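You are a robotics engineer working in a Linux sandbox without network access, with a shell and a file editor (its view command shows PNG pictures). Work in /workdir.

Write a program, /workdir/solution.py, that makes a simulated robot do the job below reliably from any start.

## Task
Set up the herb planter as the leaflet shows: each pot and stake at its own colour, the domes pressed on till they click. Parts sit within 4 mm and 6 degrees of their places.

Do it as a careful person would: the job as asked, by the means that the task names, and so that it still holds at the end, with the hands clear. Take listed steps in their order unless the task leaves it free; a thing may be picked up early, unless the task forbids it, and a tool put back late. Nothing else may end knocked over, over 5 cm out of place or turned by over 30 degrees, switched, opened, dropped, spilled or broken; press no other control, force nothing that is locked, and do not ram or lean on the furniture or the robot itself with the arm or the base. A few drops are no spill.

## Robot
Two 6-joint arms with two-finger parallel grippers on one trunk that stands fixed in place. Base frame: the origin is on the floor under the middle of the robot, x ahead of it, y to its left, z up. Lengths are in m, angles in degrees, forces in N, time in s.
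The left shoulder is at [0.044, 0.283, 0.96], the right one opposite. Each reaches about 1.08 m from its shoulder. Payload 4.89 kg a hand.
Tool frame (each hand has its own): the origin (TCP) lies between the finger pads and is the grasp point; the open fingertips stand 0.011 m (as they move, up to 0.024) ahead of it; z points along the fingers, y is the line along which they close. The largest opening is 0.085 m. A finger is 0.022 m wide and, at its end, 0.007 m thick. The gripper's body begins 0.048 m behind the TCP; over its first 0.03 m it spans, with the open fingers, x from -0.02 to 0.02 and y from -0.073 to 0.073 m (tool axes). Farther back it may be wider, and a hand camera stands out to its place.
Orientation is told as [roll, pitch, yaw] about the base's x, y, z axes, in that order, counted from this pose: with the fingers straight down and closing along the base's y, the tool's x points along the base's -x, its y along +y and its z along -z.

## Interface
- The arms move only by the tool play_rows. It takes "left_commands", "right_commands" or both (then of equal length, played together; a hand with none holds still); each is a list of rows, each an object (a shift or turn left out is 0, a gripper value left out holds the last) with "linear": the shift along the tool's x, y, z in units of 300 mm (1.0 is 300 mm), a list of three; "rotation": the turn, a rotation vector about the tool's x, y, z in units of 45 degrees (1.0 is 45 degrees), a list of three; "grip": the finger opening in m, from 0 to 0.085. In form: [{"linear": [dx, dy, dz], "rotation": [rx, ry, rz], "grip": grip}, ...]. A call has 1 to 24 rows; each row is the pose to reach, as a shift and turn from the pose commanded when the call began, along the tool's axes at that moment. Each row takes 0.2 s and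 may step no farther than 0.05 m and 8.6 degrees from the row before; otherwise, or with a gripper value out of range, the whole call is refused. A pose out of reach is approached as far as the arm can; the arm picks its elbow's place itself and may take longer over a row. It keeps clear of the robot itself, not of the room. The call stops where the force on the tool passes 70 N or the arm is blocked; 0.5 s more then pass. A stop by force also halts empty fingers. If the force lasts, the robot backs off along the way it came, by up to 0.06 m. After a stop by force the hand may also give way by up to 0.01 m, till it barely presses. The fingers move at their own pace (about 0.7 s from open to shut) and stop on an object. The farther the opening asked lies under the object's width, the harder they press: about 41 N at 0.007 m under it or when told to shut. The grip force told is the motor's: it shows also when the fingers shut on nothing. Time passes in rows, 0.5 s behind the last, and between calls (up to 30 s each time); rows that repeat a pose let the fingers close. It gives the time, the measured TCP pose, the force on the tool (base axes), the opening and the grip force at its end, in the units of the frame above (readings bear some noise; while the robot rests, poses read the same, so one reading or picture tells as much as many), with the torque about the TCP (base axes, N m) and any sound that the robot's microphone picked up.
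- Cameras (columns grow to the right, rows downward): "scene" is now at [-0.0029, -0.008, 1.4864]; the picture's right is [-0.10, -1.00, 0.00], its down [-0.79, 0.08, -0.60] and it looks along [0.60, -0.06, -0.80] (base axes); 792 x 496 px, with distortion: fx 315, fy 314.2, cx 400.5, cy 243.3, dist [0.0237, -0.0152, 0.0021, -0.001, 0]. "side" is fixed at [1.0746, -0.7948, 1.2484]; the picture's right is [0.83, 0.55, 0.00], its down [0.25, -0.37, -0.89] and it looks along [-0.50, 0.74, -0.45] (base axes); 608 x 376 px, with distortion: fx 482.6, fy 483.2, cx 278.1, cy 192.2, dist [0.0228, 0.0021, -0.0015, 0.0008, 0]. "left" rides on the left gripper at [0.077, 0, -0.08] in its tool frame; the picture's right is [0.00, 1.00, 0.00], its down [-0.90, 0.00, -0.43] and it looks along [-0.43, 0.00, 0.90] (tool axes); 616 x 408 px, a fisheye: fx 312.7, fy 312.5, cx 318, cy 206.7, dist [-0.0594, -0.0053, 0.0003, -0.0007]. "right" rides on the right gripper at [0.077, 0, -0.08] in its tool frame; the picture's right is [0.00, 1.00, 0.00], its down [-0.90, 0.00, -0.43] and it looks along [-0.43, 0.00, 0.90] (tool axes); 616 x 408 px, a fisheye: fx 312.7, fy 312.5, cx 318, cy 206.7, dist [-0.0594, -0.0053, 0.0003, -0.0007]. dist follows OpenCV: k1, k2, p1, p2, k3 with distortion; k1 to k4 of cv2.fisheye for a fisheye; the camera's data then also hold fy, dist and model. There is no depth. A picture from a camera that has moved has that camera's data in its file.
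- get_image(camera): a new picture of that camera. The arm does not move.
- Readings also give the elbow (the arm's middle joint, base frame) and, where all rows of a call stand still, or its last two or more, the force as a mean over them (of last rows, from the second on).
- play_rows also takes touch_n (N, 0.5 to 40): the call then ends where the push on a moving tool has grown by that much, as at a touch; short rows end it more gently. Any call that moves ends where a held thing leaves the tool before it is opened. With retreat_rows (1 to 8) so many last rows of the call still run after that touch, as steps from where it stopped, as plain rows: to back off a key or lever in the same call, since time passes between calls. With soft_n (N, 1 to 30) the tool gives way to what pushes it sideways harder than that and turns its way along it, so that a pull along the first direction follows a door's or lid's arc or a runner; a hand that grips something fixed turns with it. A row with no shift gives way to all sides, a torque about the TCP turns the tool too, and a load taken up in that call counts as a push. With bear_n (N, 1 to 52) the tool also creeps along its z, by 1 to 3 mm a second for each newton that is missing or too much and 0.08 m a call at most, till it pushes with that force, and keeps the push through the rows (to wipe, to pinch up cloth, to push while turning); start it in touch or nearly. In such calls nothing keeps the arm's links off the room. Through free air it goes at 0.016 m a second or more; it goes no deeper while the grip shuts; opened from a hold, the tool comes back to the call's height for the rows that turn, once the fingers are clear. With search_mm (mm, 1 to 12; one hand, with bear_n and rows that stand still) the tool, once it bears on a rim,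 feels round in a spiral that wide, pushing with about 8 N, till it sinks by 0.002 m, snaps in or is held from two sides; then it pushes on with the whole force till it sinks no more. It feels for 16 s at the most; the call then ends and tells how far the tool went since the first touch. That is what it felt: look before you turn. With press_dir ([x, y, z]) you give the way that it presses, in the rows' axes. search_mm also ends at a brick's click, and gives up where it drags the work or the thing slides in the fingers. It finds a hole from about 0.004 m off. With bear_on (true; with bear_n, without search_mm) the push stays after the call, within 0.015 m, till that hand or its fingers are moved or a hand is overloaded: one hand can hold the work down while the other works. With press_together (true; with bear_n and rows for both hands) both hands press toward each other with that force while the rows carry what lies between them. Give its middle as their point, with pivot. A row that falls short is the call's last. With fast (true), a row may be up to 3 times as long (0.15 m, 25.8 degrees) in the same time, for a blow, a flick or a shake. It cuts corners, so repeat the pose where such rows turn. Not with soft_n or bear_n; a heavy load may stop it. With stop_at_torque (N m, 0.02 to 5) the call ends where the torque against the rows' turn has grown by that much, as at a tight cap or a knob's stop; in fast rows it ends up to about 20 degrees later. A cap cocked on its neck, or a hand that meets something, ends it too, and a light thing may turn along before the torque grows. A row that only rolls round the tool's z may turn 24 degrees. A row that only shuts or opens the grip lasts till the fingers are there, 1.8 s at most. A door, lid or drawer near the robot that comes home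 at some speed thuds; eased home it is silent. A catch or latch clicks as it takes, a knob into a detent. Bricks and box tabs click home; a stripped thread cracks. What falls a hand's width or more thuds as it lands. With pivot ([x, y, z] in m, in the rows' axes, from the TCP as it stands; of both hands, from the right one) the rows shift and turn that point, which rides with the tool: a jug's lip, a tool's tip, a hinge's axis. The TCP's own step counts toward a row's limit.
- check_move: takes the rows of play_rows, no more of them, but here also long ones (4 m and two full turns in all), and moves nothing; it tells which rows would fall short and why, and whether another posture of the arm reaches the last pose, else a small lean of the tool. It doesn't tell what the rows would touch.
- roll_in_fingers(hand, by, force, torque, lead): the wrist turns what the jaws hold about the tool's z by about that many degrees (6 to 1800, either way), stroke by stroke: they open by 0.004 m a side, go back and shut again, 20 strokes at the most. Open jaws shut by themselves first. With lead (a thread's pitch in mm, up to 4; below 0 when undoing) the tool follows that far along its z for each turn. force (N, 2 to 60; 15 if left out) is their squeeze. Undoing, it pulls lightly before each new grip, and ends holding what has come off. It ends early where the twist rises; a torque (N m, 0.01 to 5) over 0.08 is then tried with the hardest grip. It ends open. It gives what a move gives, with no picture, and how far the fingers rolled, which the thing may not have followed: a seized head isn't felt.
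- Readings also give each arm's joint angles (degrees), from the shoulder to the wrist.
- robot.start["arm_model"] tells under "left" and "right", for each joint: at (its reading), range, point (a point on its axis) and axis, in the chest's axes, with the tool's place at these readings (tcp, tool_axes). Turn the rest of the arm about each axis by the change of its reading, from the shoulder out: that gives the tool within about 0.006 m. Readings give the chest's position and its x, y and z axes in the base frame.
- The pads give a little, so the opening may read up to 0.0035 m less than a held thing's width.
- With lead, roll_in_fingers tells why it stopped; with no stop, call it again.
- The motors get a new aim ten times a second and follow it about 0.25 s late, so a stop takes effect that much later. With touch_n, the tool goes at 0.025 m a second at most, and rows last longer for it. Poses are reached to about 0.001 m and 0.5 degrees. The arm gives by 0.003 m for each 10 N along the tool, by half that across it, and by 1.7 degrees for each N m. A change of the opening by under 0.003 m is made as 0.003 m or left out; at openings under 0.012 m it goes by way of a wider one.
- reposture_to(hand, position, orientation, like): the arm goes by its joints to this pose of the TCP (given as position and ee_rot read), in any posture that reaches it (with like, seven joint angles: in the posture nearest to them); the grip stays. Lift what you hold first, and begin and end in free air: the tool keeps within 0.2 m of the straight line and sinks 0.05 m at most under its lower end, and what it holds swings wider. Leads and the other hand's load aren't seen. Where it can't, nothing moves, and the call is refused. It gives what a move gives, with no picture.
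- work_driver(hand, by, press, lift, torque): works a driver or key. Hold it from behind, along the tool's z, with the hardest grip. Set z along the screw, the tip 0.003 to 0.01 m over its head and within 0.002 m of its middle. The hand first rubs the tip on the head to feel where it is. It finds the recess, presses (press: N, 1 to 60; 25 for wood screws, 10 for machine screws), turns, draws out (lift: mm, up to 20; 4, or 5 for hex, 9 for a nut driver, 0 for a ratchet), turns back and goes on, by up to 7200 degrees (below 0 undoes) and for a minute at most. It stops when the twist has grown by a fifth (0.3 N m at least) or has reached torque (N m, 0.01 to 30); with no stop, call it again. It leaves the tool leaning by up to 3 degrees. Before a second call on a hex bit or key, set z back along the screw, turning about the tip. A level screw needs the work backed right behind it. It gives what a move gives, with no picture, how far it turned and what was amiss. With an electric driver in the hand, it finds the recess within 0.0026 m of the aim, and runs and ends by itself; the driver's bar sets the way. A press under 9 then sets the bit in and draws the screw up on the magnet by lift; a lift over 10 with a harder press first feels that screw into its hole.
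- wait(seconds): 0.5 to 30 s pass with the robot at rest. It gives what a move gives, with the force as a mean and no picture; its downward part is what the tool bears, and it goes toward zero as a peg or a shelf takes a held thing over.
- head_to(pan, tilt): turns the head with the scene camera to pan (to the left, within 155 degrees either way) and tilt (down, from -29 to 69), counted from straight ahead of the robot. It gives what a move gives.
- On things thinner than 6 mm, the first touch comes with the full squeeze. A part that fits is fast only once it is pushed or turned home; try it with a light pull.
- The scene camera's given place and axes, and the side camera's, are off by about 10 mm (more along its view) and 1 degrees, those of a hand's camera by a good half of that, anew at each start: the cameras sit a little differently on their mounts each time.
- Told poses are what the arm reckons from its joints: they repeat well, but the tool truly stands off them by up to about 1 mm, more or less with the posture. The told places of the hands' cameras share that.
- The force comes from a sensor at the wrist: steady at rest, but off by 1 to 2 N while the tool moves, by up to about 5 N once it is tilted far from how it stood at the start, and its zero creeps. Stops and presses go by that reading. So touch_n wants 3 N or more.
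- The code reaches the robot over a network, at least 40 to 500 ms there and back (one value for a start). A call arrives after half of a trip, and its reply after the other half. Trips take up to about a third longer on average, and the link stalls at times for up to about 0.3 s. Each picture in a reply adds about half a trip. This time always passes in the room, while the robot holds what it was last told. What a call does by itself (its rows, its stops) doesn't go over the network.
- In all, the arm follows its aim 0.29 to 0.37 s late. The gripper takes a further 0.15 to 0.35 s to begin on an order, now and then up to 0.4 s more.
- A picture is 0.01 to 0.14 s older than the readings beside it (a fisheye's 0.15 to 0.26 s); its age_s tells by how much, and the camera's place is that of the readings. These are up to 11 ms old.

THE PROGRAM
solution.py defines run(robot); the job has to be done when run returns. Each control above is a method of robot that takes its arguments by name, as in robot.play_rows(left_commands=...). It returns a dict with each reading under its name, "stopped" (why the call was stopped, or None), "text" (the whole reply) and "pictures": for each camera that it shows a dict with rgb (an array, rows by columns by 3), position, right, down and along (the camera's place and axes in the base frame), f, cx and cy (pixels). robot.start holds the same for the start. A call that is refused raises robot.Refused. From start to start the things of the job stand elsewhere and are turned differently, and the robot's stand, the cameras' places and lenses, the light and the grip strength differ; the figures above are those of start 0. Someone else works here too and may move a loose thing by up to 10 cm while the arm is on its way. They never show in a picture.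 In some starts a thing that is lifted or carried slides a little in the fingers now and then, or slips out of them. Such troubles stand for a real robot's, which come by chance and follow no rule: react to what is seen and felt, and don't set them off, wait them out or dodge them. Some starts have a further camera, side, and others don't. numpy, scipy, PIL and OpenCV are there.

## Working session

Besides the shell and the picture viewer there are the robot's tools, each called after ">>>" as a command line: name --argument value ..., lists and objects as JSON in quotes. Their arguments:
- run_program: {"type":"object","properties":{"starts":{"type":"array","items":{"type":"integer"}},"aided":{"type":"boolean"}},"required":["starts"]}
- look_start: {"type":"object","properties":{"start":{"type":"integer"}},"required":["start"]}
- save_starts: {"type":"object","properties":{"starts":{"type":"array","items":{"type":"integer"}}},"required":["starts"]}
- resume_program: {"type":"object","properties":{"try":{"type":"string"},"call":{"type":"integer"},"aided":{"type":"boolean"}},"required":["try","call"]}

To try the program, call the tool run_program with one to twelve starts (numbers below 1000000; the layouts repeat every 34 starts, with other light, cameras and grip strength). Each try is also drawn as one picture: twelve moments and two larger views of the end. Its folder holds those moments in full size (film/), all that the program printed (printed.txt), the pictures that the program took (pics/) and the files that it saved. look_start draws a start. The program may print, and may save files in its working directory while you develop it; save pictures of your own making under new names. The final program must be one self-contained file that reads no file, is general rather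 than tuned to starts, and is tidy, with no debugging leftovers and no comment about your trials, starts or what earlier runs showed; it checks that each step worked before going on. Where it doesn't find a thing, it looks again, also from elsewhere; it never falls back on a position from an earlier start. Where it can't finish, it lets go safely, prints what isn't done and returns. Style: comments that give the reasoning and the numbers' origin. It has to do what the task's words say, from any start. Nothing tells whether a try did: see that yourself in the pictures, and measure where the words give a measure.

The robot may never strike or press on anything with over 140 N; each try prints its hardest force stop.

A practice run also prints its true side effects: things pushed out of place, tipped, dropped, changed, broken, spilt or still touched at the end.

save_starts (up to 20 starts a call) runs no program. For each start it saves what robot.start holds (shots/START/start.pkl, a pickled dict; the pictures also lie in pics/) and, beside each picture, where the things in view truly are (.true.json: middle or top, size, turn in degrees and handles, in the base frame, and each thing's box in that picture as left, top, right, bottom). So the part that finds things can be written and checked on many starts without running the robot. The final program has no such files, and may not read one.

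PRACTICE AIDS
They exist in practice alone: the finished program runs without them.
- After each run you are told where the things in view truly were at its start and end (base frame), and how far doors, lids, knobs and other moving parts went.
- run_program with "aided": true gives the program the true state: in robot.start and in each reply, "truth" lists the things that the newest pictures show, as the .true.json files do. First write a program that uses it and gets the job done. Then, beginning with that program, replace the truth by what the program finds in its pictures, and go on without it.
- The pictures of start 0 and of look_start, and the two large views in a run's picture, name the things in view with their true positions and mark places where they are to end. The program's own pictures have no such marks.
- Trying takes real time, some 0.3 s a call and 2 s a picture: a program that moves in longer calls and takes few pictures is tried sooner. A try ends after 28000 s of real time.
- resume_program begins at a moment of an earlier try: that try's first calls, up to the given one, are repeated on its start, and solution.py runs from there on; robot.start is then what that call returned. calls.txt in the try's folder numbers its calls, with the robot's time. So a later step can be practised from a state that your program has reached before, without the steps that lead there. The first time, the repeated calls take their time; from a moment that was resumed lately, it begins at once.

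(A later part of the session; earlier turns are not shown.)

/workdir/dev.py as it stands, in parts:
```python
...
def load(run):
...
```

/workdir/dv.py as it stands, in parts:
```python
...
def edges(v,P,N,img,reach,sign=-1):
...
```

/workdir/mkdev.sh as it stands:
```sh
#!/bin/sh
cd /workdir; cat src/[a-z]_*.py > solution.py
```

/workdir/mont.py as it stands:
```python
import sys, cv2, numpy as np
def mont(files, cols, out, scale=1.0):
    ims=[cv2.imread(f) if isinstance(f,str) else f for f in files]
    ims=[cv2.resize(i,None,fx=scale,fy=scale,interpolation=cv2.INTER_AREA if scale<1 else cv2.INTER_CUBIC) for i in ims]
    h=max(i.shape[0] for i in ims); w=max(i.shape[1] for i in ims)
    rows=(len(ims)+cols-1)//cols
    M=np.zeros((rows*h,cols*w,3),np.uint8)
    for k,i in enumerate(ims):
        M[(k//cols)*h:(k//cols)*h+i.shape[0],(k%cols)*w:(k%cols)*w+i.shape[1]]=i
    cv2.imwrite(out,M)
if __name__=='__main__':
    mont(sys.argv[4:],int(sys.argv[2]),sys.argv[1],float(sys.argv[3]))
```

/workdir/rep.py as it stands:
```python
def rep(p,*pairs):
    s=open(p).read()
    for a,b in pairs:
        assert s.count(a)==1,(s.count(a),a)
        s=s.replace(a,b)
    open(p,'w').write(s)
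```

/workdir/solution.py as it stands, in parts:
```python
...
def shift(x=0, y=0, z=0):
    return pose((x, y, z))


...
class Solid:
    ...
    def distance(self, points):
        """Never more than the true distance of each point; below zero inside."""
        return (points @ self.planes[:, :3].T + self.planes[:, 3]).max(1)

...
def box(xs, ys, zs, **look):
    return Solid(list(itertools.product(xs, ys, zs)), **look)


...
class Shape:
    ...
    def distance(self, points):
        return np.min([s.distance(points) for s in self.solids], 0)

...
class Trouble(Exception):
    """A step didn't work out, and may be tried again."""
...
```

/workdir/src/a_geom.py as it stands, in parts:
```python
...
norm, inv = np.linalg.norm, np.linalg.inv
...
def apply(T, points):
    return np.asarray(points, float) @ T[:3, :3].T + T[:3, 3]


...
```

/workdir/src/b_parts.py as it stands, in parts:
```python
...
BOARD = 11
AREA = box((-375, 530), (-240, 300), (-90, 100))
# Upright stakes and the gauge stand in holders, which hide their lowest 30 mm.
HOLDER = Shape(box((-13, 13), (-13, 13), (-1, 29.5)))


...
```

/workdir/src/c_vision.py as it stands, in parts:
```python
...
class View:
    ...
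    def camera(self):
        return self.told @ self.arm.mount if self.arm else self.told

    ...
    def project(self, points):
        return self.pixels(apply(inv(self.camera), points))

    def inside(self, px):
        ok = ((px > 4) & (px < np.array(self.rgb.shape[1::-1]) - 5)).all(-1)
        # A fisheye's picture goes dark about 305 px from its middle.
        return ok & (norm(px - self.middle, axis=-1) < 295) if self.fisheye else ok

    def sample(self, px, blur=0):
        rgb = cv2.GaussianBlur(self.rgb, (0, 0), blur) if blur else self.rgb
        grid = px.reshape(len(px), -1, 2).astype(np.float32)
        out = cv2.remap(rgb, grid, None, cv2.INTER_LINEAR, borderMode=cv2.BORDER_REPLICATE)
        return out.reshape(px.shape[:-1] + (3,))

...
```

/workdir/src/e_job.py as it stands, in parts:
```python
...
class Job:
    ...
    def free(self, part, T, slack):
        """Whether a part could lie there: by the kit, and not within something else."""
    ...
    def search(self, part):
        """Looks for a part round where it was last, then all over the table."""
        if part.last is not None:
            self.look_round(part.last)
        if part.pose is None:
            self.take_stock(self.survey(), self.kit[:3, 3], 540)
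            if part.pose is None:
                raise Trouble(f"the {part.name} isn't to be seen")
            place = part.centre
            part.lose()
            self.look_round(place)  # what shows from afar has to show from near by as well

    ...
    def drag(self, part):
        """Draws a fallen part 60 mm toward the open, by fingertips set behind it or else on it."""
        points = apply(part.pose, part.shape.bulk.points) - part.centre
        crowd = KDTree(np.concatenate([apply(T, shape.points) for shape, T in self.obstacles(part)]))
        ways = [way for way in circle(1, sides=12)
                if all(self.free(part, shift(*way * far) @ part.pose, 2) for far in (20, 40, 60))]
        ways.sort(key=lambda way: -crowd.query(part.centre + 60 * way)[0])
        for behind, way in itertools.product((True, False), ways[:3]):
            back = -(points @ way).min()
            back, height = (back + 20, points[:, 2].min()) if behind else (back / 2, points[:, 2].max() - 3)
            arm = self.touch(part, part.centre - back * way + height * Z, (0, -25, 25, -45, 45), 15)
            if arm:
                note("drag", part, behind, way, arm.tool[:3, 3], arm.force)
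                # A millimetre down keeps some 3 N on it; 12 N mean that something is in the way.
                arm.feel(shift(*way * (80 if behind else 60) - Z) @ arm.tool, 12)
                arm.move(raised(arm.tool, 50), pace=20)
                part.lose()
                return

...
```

View /workdir/runs/025_start21/film.png

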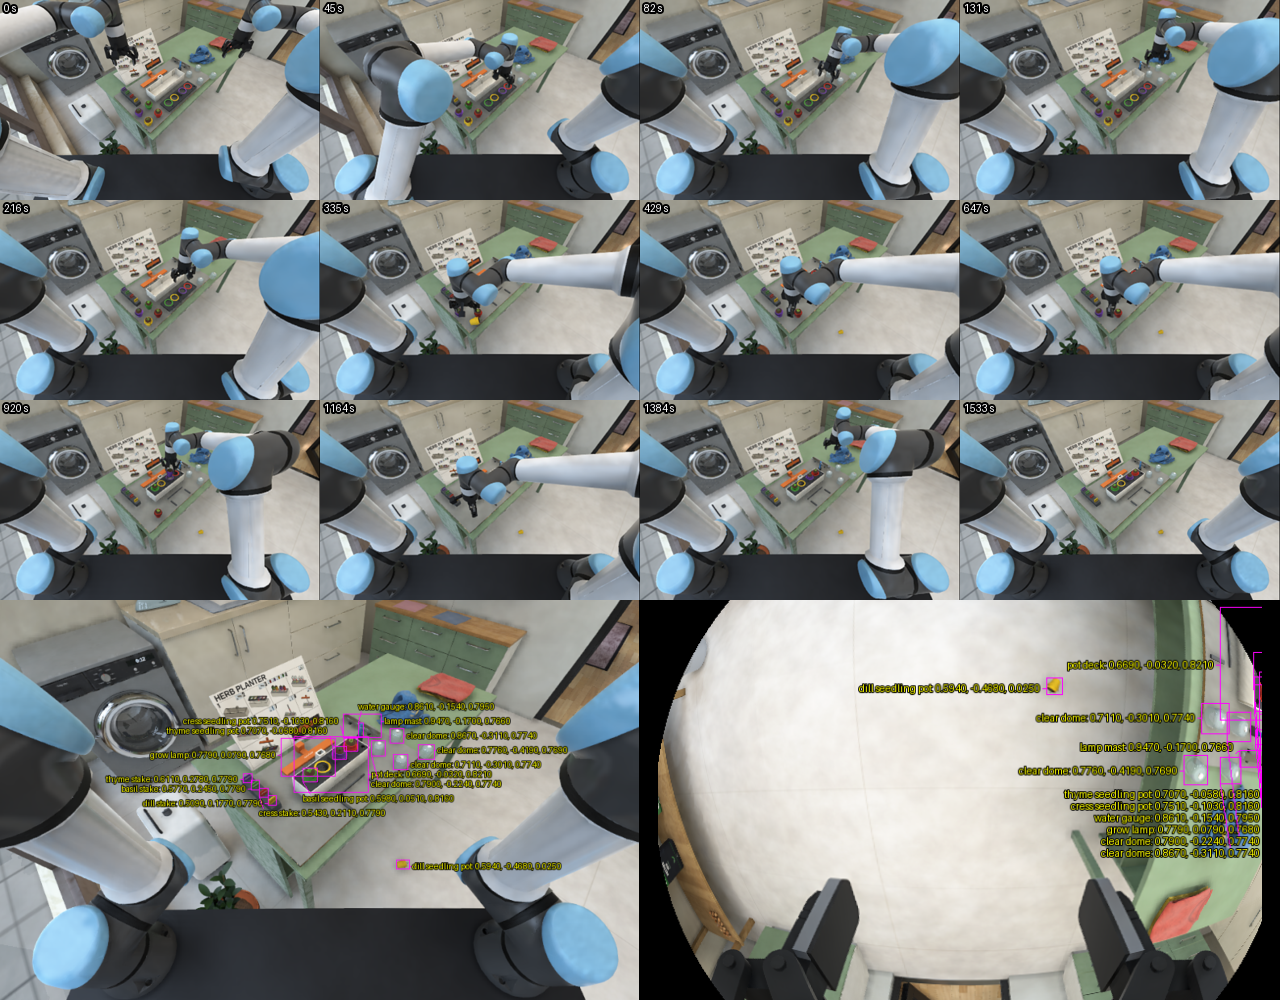

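```bash
cd /workdir; pkill -f t28.py; cat dev.py | head -70; sed -n 1,60p src/c_vision.py
```

```text
import glob,pickle,json,time,os
src=''.join(open(f).read() for f in sorted(glob.glob('/workdir/src/[a-y]_*.py')))
exec(compile(src,'sol','exec'))
from mont import mont
np.set_printoptions(suppress=True,precision=2,linewidth=170)
class FA:
    def __init__(s,m=None): s.mount=np.eye(4) if m is None else m
def draw(v,shape,T,others=(),zoom=4,pad=14,size=None,lines=True):
    b,pl=outline(v,shape,T,others); c=v.project(apply(T,shape.points))
    ok=v.inside(c); c=c[ok] if ok.any() else np.array([[300,200.]])
    lo=np.maximum(c.min(0)-pad,0).astype(int); hi=np.minimum(c.max(0)+pad,v.rgb.shape[1::-1]).astype(int)
    if size: zoom=size/max(hi-lo)
    im=cv2.resize(v.rgb[lo[1]:hi[1],lo[0]:hi[0],::-1].clip(0,255).astype(np.uint8),None,fx=zoom,fy=zoom,interpolation=cv2.INTER_CUBIC)
    if lines:
        for m,a,q in zip(b[:,0],b[:,1],pl):
            p=((v.project(apply(T,[m-a*.2,m+a*.2]))-lo+.5)*zoom-.5)*16
            cv2.line(im,tuple(p[0].astype(int)),tuple(p[1].astype(int)),(255,255,0) if q else (255,0,255),1,cv2.LINE_AA,4)
    return im
K2=shift(575,-125,0)@turn(Z,-45)
def show(T,K=K2):
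    L=inv(K)@T; return f'{L[:3,3]} r{rotvec(L)}'
A2={'left':FA(),'right':FA()}
def L(n,run='005_start2',h=None,op=85):
    d=pickle.load(open(f'runs/{run}/{n}.pkl','rb'))
    h=h or ('right' if n[:4] in('calR','gaug','mast','dome') else 'left')
    v=View(d['pic'],A2[h],op); v.name=n; return v
if os.path.exists('/workdir/m2.pkl'):
    for h,m in pickle.load(open('/workdir/m2.pkl','rb')).items(): A2[h].mount=m

def load(run):
    d=pickle.load(open(f'/workdir/runs/{run}/dev.pkl','rb'))
    d['arms']={h:FA(m) for h,m in d['mounts'].items()}
    class VS:
        def __getitem__(s,i):
            if isinstance(i,(list,range,tuple)): return [s[k] for k in i]
            sh=d['shots'][i]; p=dict(sh['pic']); p['rgb']=cv2.imread(f'/workdir/runs/{run}/'+sh['file'])[...,::-1]
            v=View(p,d['arms'].get(sh['camera']),sh.get('opening',85)); v.index=i; v.tool=sh.get('tool'); return v
    d['v']=VS()
    return d
def tile(ims,name='v/a.png',cols=4):
    H=max(i.shape[0] for i in ims)+4;W=max(i.shape[1] for i in ims)+4;n=len(ims);out=np.zeros(((n+cols-1)//cols*H,cols*W,3),np.uint8)
    for k,i in enumerate(ims): out[k//cols*H:k//cols*H+i.shape[0],k%cols*W:k%cols*W+i.shape[1]]=i
    cv2.imwrite(name,out)
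def truths(d):
    T={}
    for sh in d['shots'][:22]:
        for t in sh['truth'] or []: T[(t['name'],tuple(t['centre']))]=t
    return list(T.values())
NAMES = {'green': 'basil', 'yellow': 'dill', 'purple': 'thyme', 'red': 'cress'}
def terr(part,T,tr,K):
    n=part.name.split()
    key = 'clear dome' if n[0] == 'dome' else {'deck': 'pot deck', 'gauge': 'water gauge', 'mast': 'lamp mast', 'lamp': 'grow lamp', 'tank': 'none'}.get(n[0]) or NAMES[n[0]] + (' seedling pot' if n[1] == 'pot' else ' stake')
    c = apply(T, {'pot': (0, 0, 35), 'deck': (0, 0, 4)}.get(n[-1] if n[0] != 'dome' else '', part.shape.centre))
    m=[x for x in tr if x['name']==key]
    if not m: return np.zeros(3),None
    x=min(m,key=lambda x:norm(np.multiply(x['centre'],1e3)-c))
    return K[:3,:3].T@(c-np.multiply(x['centre'],1e3)),x
def fakejob(d):
    class R: start=d['start']
    j=Job(R)
    for a in j.arms: a.mount=d['mounts'][a.side]
    return j
# ------------------------------------------------------------------------------------ seeing

def balanced(rgb):
    """Takes out the colour cast, judged by the pixels that are grey or white under some light."""
    some = rgb[::6, ::6].reshape(-1, 3)
    red, green, blue = some.T
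    grey = ((abs(2 * green - red - blue) < 0.15 * green) & (abs(red - blue) < 0.4 * green)
            & (green > 80) & (some.max(1) < 250))
    return rgb / np.median(some[grey] / green[grey, None], 0) if grey.sum() > 100 else rgb


class View:
    """A picture with its camera. A hand camera's pose is corrected by its arm's mount."""

    def __init__(self, picture, arm=None, opening=85):
        self.rgb = balanced(picture["rgb"].astype(np.float32))
        axes = np.c_[picture["right"], picture["down"], picture["along"]]
        self.told = pose(np.multiply(picture["position"], 1000),
                         Rotation.from_matrix(axes).as_matrix())
        self.focal = np.array([picture["f"], picture.get("fy", picture["f"])])
        self.middle = np.array([picture["cx"], picture["cy"]])
        self.dist = np.r_[picture.get("dist", []), np.zeros(5)]
        self.fisheye = picture.get("model") == "fisheye"
        self.arm, self.opening = arm, int(round(opening))

    @property
    def camera(self):
        return self.told @ self.arm.mount if self.arm else self.told

    def pixels(self, q):
        """The pixels of points that are given in the camera's frame (OpenCV's lens models)."""
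        k = self.dist
        if self.fisheye:
            r = np.hypot(q[..., 0], q[..., 1]) + 1e-9
            t = np.arctan2(r, q[..., 2]).clip(0, 1.4)  # farther out the lens model folds back
            xy = q[..., :2] * (t * np.polyval([k[3], k[2], k[1], k[0], 1], t * t) / r)[..., None]
        else:
            x, y = np.moveaxis(q[..., :2] / q[..., 2:].clip(1), -1, 0).clip(-2, 2)
            r2 = x * x + y * y
            g = np.polyval([k[4], k[1], k[0], 1], r2)
            xy = np.stack([x * g + 2 * k[2] * x * y + k[3] * (r2 + 2 * x * x),
                           y * g + k[2] * (r2 + 2 * y * y) + 2 * k[3] * x * y], -1)
        return xy * self.focal + self.middle

    def project(self, points):
        return self.pixels(apply(inv(self.camera), points))

    def inside(self, px):
        ok = ((px > 4) & (px < np.array(self.rgb.shape[1::-1]) - 5)).all(-1)
        # A fisheye's picture goes dark about 305 px from its middle.
        return ok & (norm(px - self.middle, axis=-1) < 295) if self.fisheye else ok

    def sample(self, px, blur=0):
        rgb = cv2.GaussianBlur(self.rgb, (0, 0), blur) if blur else self.rgb
        grid = px.reshape(len(px), -1, 2).astype(np.float32)
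        out = cv2.remap(rgb, grid, None, cv2.INTER_LINEAR, borderMode=cv2.BORDER_REPLICATE)
        return out.reshape(px.shape[:-1] + (3,))

    def sees(self, points, others=()):
        """Whether points are in the picture and not behind the fingers or the other things."""
```

```bash
cd /workdir; cat > t29.py <<'E'
from dev import *
import sys
d=load(sys.argv[1]); ev=[e for e in d['events'] if e['what']=='plan'][0]; kit=ev['poses']['tank']; board=ev['board']
xs=np.arange(-520,660,1.);ys=np.arange(400,-340,-1.)
G=np.stack(np.meshgrid(xs,ys),-1); P=apply(kit,np.concatenate([G,np.zeros(G.shape[:2]+(1,))],-1).reshape(-1,3)); P[:,2]=board
best=np.full(len(P),1e9); out=np.zeros((len(P),3))
for i in range(0,ev['shot']+1):
    if d['shots'][i]['camera'] not in('left','right'): continue
    v=d['v'][i]; px=v.project(P); dist=norm(P-v.camera[:3,3],axis=1); ok=v.inside(px)&(px[:,1]<290)&(apply(inv(v.camera),P)[:,2]>0)
    sc=norm((P-v.camera[:3,3])[:,:2],axis=1)/(v.camera[2,3]-board)
    m=ok&(sc<best); best[m]=sc[m]
    im=v.sample(px.reshape(G.shape[0],G.shape[1],2)).reshape(-1,3); out[m]=im[m]
im=np.ascontiguousarray(out.reshape(G.shape[:2]+(3,))[...,::-1].clip(0,255).astype(np.uint8))
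for x in range(-500,660,100):
    cv2.line(im,(x+520,0),(x+520,740),(255,255,0),1); cv2.putText(im,str(x),(x+522,12),0,.4,(0,0,255))
for y in range(-300,400,100):
    cv2.line(im,(0,400-y),(1180,400-y),(255,255,0),1); cv2.putText(im,str(y),(2,398-y),0,.4,(0,0,255))
cv2.imwrite(sys.argv[2],im)
E
python t29.py 024_start21 v/a.png; python t29.py 024_start9 v/b.png
```

```text
(no output)
```

View /workdir/v/a.png

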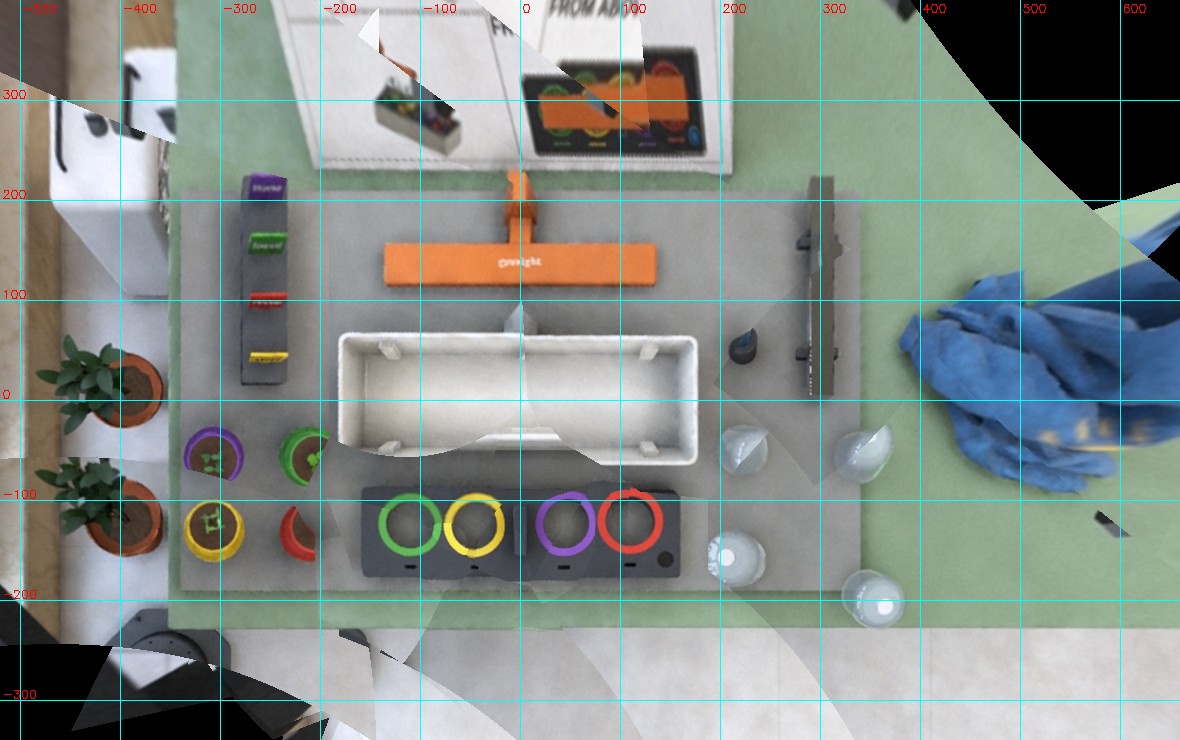

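View /workdir/v/b.png

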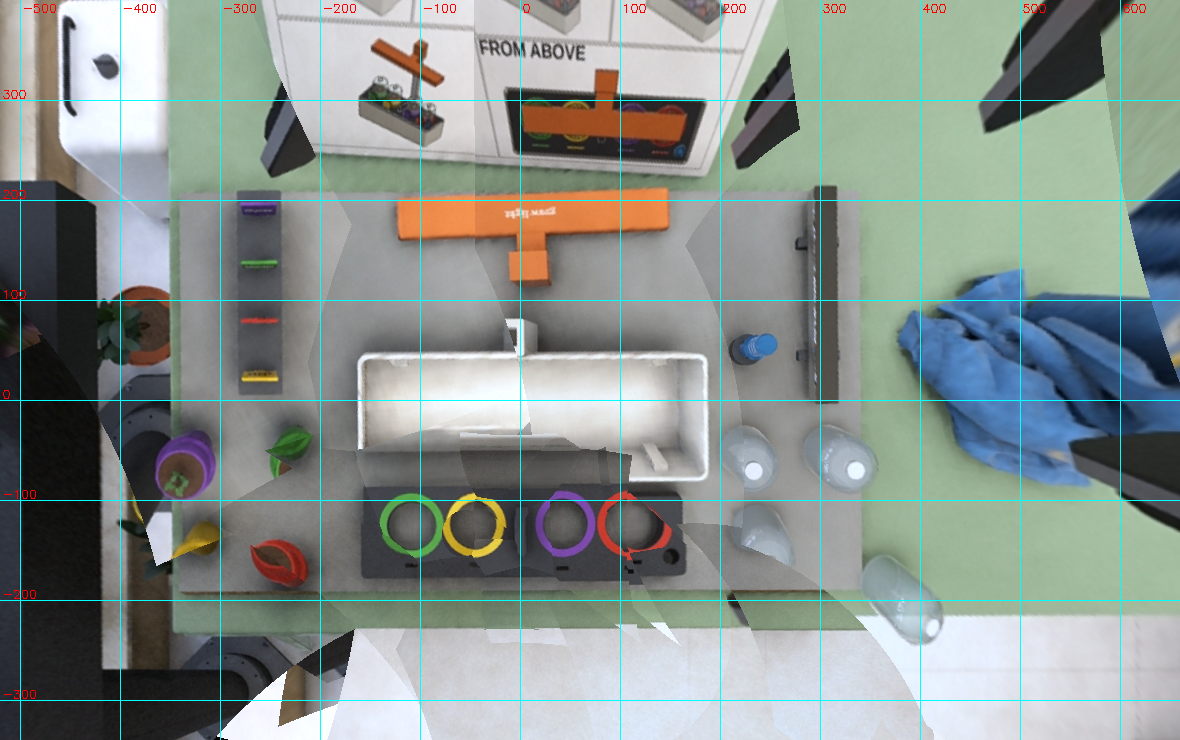

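```bash
cd /workdir; cat > /tmp/e.py <<'E'
from rep import rep
rep('src/b_parts.py',
('''AREA = box((-375, 530), (-240, 300), (-90, 100))
''','''AREA = box((-375, 530), (-240, 300), (-90, 100))
# The table may end just beyond the board; what is pushed about stays 55 mm within its edges.
MIDDLE = box((-285, 285), (-135, 153), (-90, 100))
'''))
rep('src/e_job.py',
('''        points = apply(part.pose, part.shape.bulk.points) - part.centre
        crowd =''','''        def outside(place):
            return MIDDLE.distance(apply(inv(self.kit), [place]))[0]

        points = apply(part.pose, part.shape.bulk.points) - part.centre
        crowd ='''),
('''                if all(self.free(part, shift(*way * far) @ part.pose, 2) for far in (20, 40, 60))]''',
'''                if outside(part.centre + 60 * way) < max(0, outside(part.centre) - 25)
                and all(self.free(part, shift(*way * far) @ part.pose, 2) for far in (20, 40, 60))]'''),
('''            if part.pose is None:
                raise Trouble(f"the {part.name} isn't to be seen")
''','''            if part.pose is None:
                part.tries += 2  # after four such searches it is gone for good
                raise Trouble(f"the {part.name} isn't to be seen")
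'''))
E
python /tmp/e.py; python mkresume.py 024_start21 161 "part.strayed = True; part.tries = 2; [setattr(p, 'tries', 8) for p in s.parts if p.step == part.step and p is not part]; [setattr(p, 'tries', 13) for p in s.parts if p.step > part.step]"; tail -8 solution.py | cut -c1-250
```

```text
    part = P[ST['part']]
    part.strayed = True; part.tries = 2; [setattr(p, 'tries', 8) for p in s.parts if p.step == part.step and p is not part]; [setattr(p, 'tries', 13) for p in s.parts if p.step > part.step]
Job.lay_out = lay_out
def run(robot):
    class R:
        start = dict(ST['start'], **{k: v for k, v in robot.start.items()})
        def __getattr__(s, n): return getattr(robot, n)
    _run2(R())
```

>>> resume_program --try "024_start21" --call 160 --aided true

```text
start 21: the program ran to its end; ended at 820 s after 196 calls; force stops 0; side effects: none; picture: runs/026_start21/film.png
truly, at the start (base frame, m): pot deck middle [0.575, -0.125, 0.773], turned -45.0 degrees; basil seedling pot middle [0.476, 0.09, 0.786], turned -45.0 degrees; basil stake middle [0.577, 0.245, 0.779], turned -45.0 degrees; dill seedling pot middle [0.354, 0.085, 0.786], turned -45.0 degrees; dill stake middle [0.509, 0.177, 0.779], turned -45.0 degrees; thyme seedling pot middle [0.417, 0.148, 0.786], turned -45.0 degrees; thyme stake middle [0.611, 0.278, 0.779], turned -45.0 degrees; cress seedling pot middle [0.412, 0.026, 0.786], turned -45.0 degrees; cress stake middle [0.543, 0.211, 0.779], turned -45.0 degrees; water gauge middle [0.861, -0.154, 0.795], turned -45.0 degrees; lamp mast middle [0.947, -0.17, 0.766], turned -45.0 degrees; grow lamp middle [0.779, 0.079, 0.768], turned -45.0 degrees; clear dome middle [0.79, -0.224, 0.774], turned -45.0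 degrees; clear dome middle [0.776, -0.419, 0.769], turned 28.0 degrees; clear dome middle [0.867, -0.311, 0.774], turned -25.0 degrees; clear dome middle [0.711, -0.301, 0.774], turned 28.0 degrees
truly, at the end (base frame, m): pot deck middle [0.669, -0.032, 0.821], turned -45.0 degrees; basil seedling pot middle [0.598, 0.051, 0.816], turned -51.0 degrees; basil stake middle [0.577, 0.245, 0.779], turned -45.0 degrees; dill seedling pot middle [0.643, 0.006, 0.816], turned -141.0 degrees; dill stake middle [0.509, 0.177, 0.779], turned -45.0 degrees; thyme seedling pot middle [0.707, -0.058, 0.816], turned -102.0 degrees; thyme stake middle [0.611, 0.278, 0.779], turned -45.0 degrees; cress seedling pot middle [0.751, -0.103, 0.816], turned -72.0 degrees; cress stake middle [0.543, 0.211, 0.779], turned -45.0 degrees; water gauge middle [0.861, -0.154, 0.795], turned -45.0 degrees; lamp mast middle [0.947, -0.17, 0.766], turned -45.0 degrees; grow lamp middle [0.779, 0.079, 0.768], turned -45.0 degrees; clear dome middle [0.79, -0.224, 0.774], turned -45.0 degrees; clear dome middle [0.776, -0.419, 0.769], turned 28.0 degrees; clear dome middle [0.867, -0.311, 0.774], turned -25.0 degrees; clear dome middle [0.711, -0.301, 0.774], turned 28.0 degrees
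no grasp reaches the yellow pot
no grasp reaches the yellow pot
no grasp reaches the yellow pot
no grasp reaches the yellow pot
no grasp reaches the yellow pot
no grasp reaches the yellow pot
no grasp reaches the yellow pot
the part slipped out of the fingers
no grasp reaches the yellow pot
giving up on the dome for the green pot
Not done: dome for the green pot, dome for the yellow pot, dome for the purple pot, dome for the red pot, green stake, yellow stake, purple stake, red stake, gauge, mast, lamp
real 973s cpu 126s shots 51
```

```bash
cd /workdir; grep -v candidate runs/026_start21/log.txt | grep -v "stock\|searching" | head -70 | cut -c1-200
```

```text
[0 0s p-1] PRINT no grasp reaches the yellow pot
[0 0s p-1] trouble yellow pot
[12 374s p3] PRINT no grasp reaches the yellow pot
[12 374s p3] trouble yellow pot
[24 409s p7] PRINT no grasp reaches the yellow pot
[24 409s p7] trouble yellow pot
[36 444s p11] PRINT no grasp reaches the yellow pot
[36 444s p11] trouble yellow pot
[48 479s p15] PRINT no grasp reaches the yellow pot
[48 479s p15] trouble yellow pot
[60 514s p19] PRINT no grasp reaches the yellow pot
[60 514s p19] trouble yellow pot
[72 549s p23] PRINT no grasp reaches the yellow pot
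[72 549s p23] trouble yellow pot
[84 584s p27] plan purple pot cost 0.9 right [-304.5   82.2  815.0] r[-0.0  0.0 87.0] -> [ 45.5 141.5 844.2] r[-0.0  0.0 30.0] 
[87 588s p28] hover purple pot [-304.4   81.5  751.5] t0.7 y46.7 q0.68 sh0.65 L80 [67]  ERR[-0.2  0.4  0.5] t0 y0
[87 588s p28] hover2 purple pot [-304.4   81.4  751.6] t0.7 y46.7 q0.68 sh0.65 L80 [67]  ERR[-0.2  0.3  0.6] t0 y0
[91 596s p28] gripped purple pot [-304.2   81.6  815.2] r[-1.0  0.0 87.0] F [ 0.9 -0.4  0.3] op 43.9 
[94 602s p28] MOVED thyme seedling pot [-304.0   82.0  786.0] -> [ 47.0 143.0 865.0] t0 y-57
[94 602s p29] held purple pot [ 45.8 142.3 831.0] t0.2 y30.1 q0.54 sh0.52 L75 [53] slide[ 0.1  0.2 -0.7][-0.1 -0.1  0.0] s0.52/0.53 high None ERR[-1.1 -0.5  1.0] t0 y-57
[94 602s p29] base deck [  0.3 133.5 816.7] t0.1 y0.0 q0.58 sh0.60 L210 [57] d[-0.2  0.1  0.0][-0.0  0.0 -0.0] ERR[-0.8 -0.0 -0.3] t0 y0
[96 608s p29] peck purple pot [0.0 0.0] [0.2 0.3 1.6] F [ 0.7 -0.6  0.6] op 43.9 
[97 610s p29] push purple pot [0.0 0.0] [0.2 0.4 1.6] F [ 0.6 -0.3  1.5] op 43.9 
[98 611s p29] push purple pot [0.0 0.0] [0.3 0.5 1.5] F [-1.6 -1.2 10.7] op 43.9 
[101 615s p29] MOVED thyme seedling pot [ 47.0 143.0 865.0] -> [ 46.0 142.0 816.0] t0 y-57
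[101 615s p30] base deck [  0.7 133.6 816.9] t0.1 y0.1 q0.64 sh0.66 L254 [63] d[0.4 0.1 0.2][ 0.0 -0.0  0.0] ERR[-0.3  0.1 -0.1] t0 y0
[101 615s p30] check purple pot [ 46.2 141.7 780.9] t0.4 y30.0 q0.70 sh0.69 L64 [70] off[ 0.5 -0.2  0.1][-0.1  0.3 -0.0] s0.69/0.68 ERR[ 0.1 -0.3 -0.1] t0 y-57
[101 615s p30] plan red pot cost 0.7 right [-221.2   -7.8  815.0] r[-0.0 -0.0 75.0] -> [108.7 141.7 844.3] r[-0.0  0.0 40.0] 
[104 619s p31] hover red pot [-221.2   -8.1  751.8] t0.4 y44.4 q0.76 sh0.73 L80 [75]  ERR[0.0 0.1 0.8] t0 y0
[104 619s p31] hover2 red pot [-221.2   -8.1  751.9] t0.4 y44.3 q0.76 sh0.73 L80 [75]  ERR[-0.0  0.1  0.9] t0 y0
[108 626s p31] gripped red pot [-221.3   -7.9  815.6] r[-0.0  0.0 74.0] F [ 0.7 -0.4  0.3] op 43.5 
[110 629s p31] TEXT ['stopped in row 4 (right hand): the held thing left the tool; the commanded pose is now the measured one']
[112 632s p31] PRINT the part slipped out of the fingers
[112 632s p31] trouble red pot
[124 653s p35] check green pot [-107.5  141.0  781.2] t0.4 y0.1 q0.57 sh0.57 L113 [52 60 57 50] off[-0.1 -0.4  0.2][-0.3  0.1  0.0] s0.57/0.59 ERR[ 0.5 -0.4  0.2] t0 y-6
[124 653s p35] found red pot [-221.3   -7.8  751.2] t0.3 y75.9 q0.71 sh0.70 L275 [77 68 68 68]  ERR[-0.3  0.1  0.2] t0 y-2
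[124 653s p35] PRINT no grasp reaches the yellow pot
[124 653s p35] trouble yellow pot
[136 702s p39] plan red pot cost 0.8 right [-221.6   -7.9  814.7] r[-0.0 -0.0 66.0] -> [108.7 141.7 844.3] r[-0.0  0.0 40.0] 
[139 707s p40] hover red pot [-221.8   -8.4  751.7] t0.5 y75.9 q0.75 sh0.73 L81 [75]  ERR[-0.6 -0.2  0.7] t0 y-2
[139 707s p40] hover2 red pot [-221.5   -8.0  751.2] t0.2 y75.6 q0.71 sh0.70 L356 [74 77 68 67 67]  ERR[-0.4  0.1  0.2] t0 y-2
[143 714s p40] gripped red pot [-221.9   -7.7  814.4] r[-0.0 -0.0 66.0] F [ 1.5 -0.2  0.5] op 43.9 
[146 721s p40] MOVED cress seedling pot [-221.0   -8.0  786.0] -> [109.0 142.0 866.0] t0 y-27
[146 721s p41] held red pot [108.6 140.5 831.5] t0.8 y40.0 q0.48 sh0.49 L75 [47] slide[-0.2 -0.1 -0.8][0.1 0.9 0.0] s0.49/0.52 high None ERR[-0.4 -0.8  0.5] t0 y-27
[146 721s p41] base deck [  0.6 133.6 816.8] t0.1 y0.0 q0.63 sh0.66 L195 [62] d[-0.1 -0.0 -0.1][-0.0  0.0 -0.0] ERR[-0.5  0.0 -0.2] t0 y0
[148 727s p41] peck red pot [0.0 0.0] [ 0.3 -0.1  0.9] F [1.5 0.0 1.3] op 43.9 
[151 730s p41] MOVED cress seedling pot [109.0 142.0 866.0] -> [109.0 142.0 816.0] t0 y-27
[151 730s p42] base deck [  0.5 133.6 816.8] t0.1 y0.0 q0.68 sh0.70 L201 [68] d[-0.1  0.0  0.0][ 0.0 -0.0 -0.0] ERR[-0.5  0.0 -0.2] t0 y0
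[151 730s p42] check red pot [108.7 141.9 780.9] t0.5 y40.0 q0.74 sh0.71 L64 [74] off[0.4 0.1 0.1][0.1 0.4 0.0] s0.71/0.69 ERR[-0.3  0.3 -0.1] t0 y-27
[151 730s p42] plan yellow pot cost 14.5 right [-257.3  -38.2  786.1] r[ 43.0   9.0 129.0] -> [-220.4    0.3  797.1] r[-33.0  36.0  80.0] STOPOVER
[155 742s p43] hover yellow pot [-293.7  -15.4  767.7] t76.4 y54.4 q0.73 sh0.70 L77 [72]  ERR[ 0.3 -0.2 -0.0] t76 y35
[155 742s p43] hover2 yellow pot [-293.7  -15.4  767.8] t76.4 y54.5 q0.73 sh0.70 L77 [72]  ERR[ 0.3 -0.2  0.0] t76 y35
[159 749s p43] gripped yellow pot [-256.6  -38.6  786.5] r[ 44.0   8.0 129.0] F [ 2.8 -0.5  1.7] op 51.3 
[162 758s p43] setdown yellow pot
[167 766s p43] MOVED dill seedling pot [-266.0  -35.0  776.0] -> [-221.0   -8.0  786.0] t0 y-42
[176 783s p47] check green pot [-107.2  141.6  781.0] t0.2 y0.0 q0.50 sh0.49 L101 [45 51 51] off[0.3 0.1 0.1][-0.1  0.1  0.0] s0.49/0.50 ERR[0.7 0.1 0.0] t0 y-6
[176 783s p47] plan yellow pot cost 0.9 right [-220.7   -7.6  815.4] r[-0.0 -0.0 85.0] -> [-44.5 141.6 844.4] r[-0.0  0.0 30.0] 
[179 787s p48] hover yellow pot [-221.0   -8.6  751.6] t0.5 y85.2 q0.77 sh0.74 L81 [77]  ERR[ 0.1 -0.4  0.6] t0 y-42
[179 787s p48] hover2 yellow pot [-221.0   -8.6  751.6] t0.5 y85.1 q0.77 sh0.74 L81 [77]  ERR[ 0.1 -0.4  0.6] t0 y-42
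[183 795s p48] gripped yellow pot [-221.2   -8.3  815.1] r[-1.0  0.0 85.0] F [1.0 0.3 0.7] op 43.5 
[186 801s p48] MOVED dill seedling pot [-221.0   -8.0  786.0] -> [-44.0 142.0 865.0] t0 y-96
[186 801s p49] held yellow pot [-44.7 141.1 831.7] t0.4 y30.3 q0.64 sh0.62 L75 [64] slide[ 0.3  0.1 -1.3][0.0 0.1 0.0] s0.62/0.64 high None ERR[-0.3 -0.5  1.7] t0 y-96
[186 801s p49] base deck [  0.6 133.5 816.9] t0.1 y0.0 q0.56 sh0.59 L155 [55] d[ 0.1 -0.1  0.0][ 0.0 -0.0 -0.0] ERR[-0.5 -0.0 -0.1] t0 y0
[189 808s p49] peck yellow pot [0.0 0.0] [-0.6 -0.1  1.6] F [ 1.4 -0.4  0.6] op 43.2 
[190 809s p49] push yellow pot [0.0 0.0] [-0.6 -0.1  1.6] F [ 1.6 -0.4  0.6] op 43.2 
[191 810s p49] push yellow pot [0.0 0.0] [-0.6 -0.0  1.5] F [-1.1 -1.6 10.6] op 43.2 
[194 814s p49] MOVED dill seedling pot [-44.0 142.0 865.0] -> [-44.0 142.0 816.0] t0 y-96
[194 814s p50] base deck [  0.5 133.4 816.8] t0.1 y0.0 q0.63 sh0.62 L166 [62] d[-0.1 -0.1 -0.0][0.0 0.0 0.0] ERR[-0.6 -0.1 -0.2] t0 y0
[194 814s p50] check yellow pot [-44.3 141.6 781.0] t0.5 y30.0 q0.69 sh0.69 L64 [69] off[0.4 0.1 0.1][-0.0  0.4 -0.0] s0.69/0.69 ERR[ 0.2 -0.1 -0.0] t0 y-96
[194 814s p50] PRINT giving up on the dome for the green pot
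```

```bash
cd /workdir; ./mkdev.sh; tail -3 solution.py | cut -c1-200; rm -rf old/src_027; cp -r src old/src_027
```

```text
        r = robot.get_image(camera='scene'); _log('END', [(x['name'], apply(inv(DEV['K']), np.multiply(x['centre'], 1e3)).round().astype(int).tolist(), x['tilt']) for x in r['truth']])
    pickle.dump(dict(shots=DEV['shots'], events=DEV['events'], mounts={a.side: a.mount for a in DEV['arms']}, start={k: v for k, v in robot.start.items() if k != 'pictures'}), open('dev.pkl', 'wb'))
    _print(f"real {time.time() - t:.0f}s cpu {time.process_time():.0f}s shots {len(DEV['shots'])}")
```

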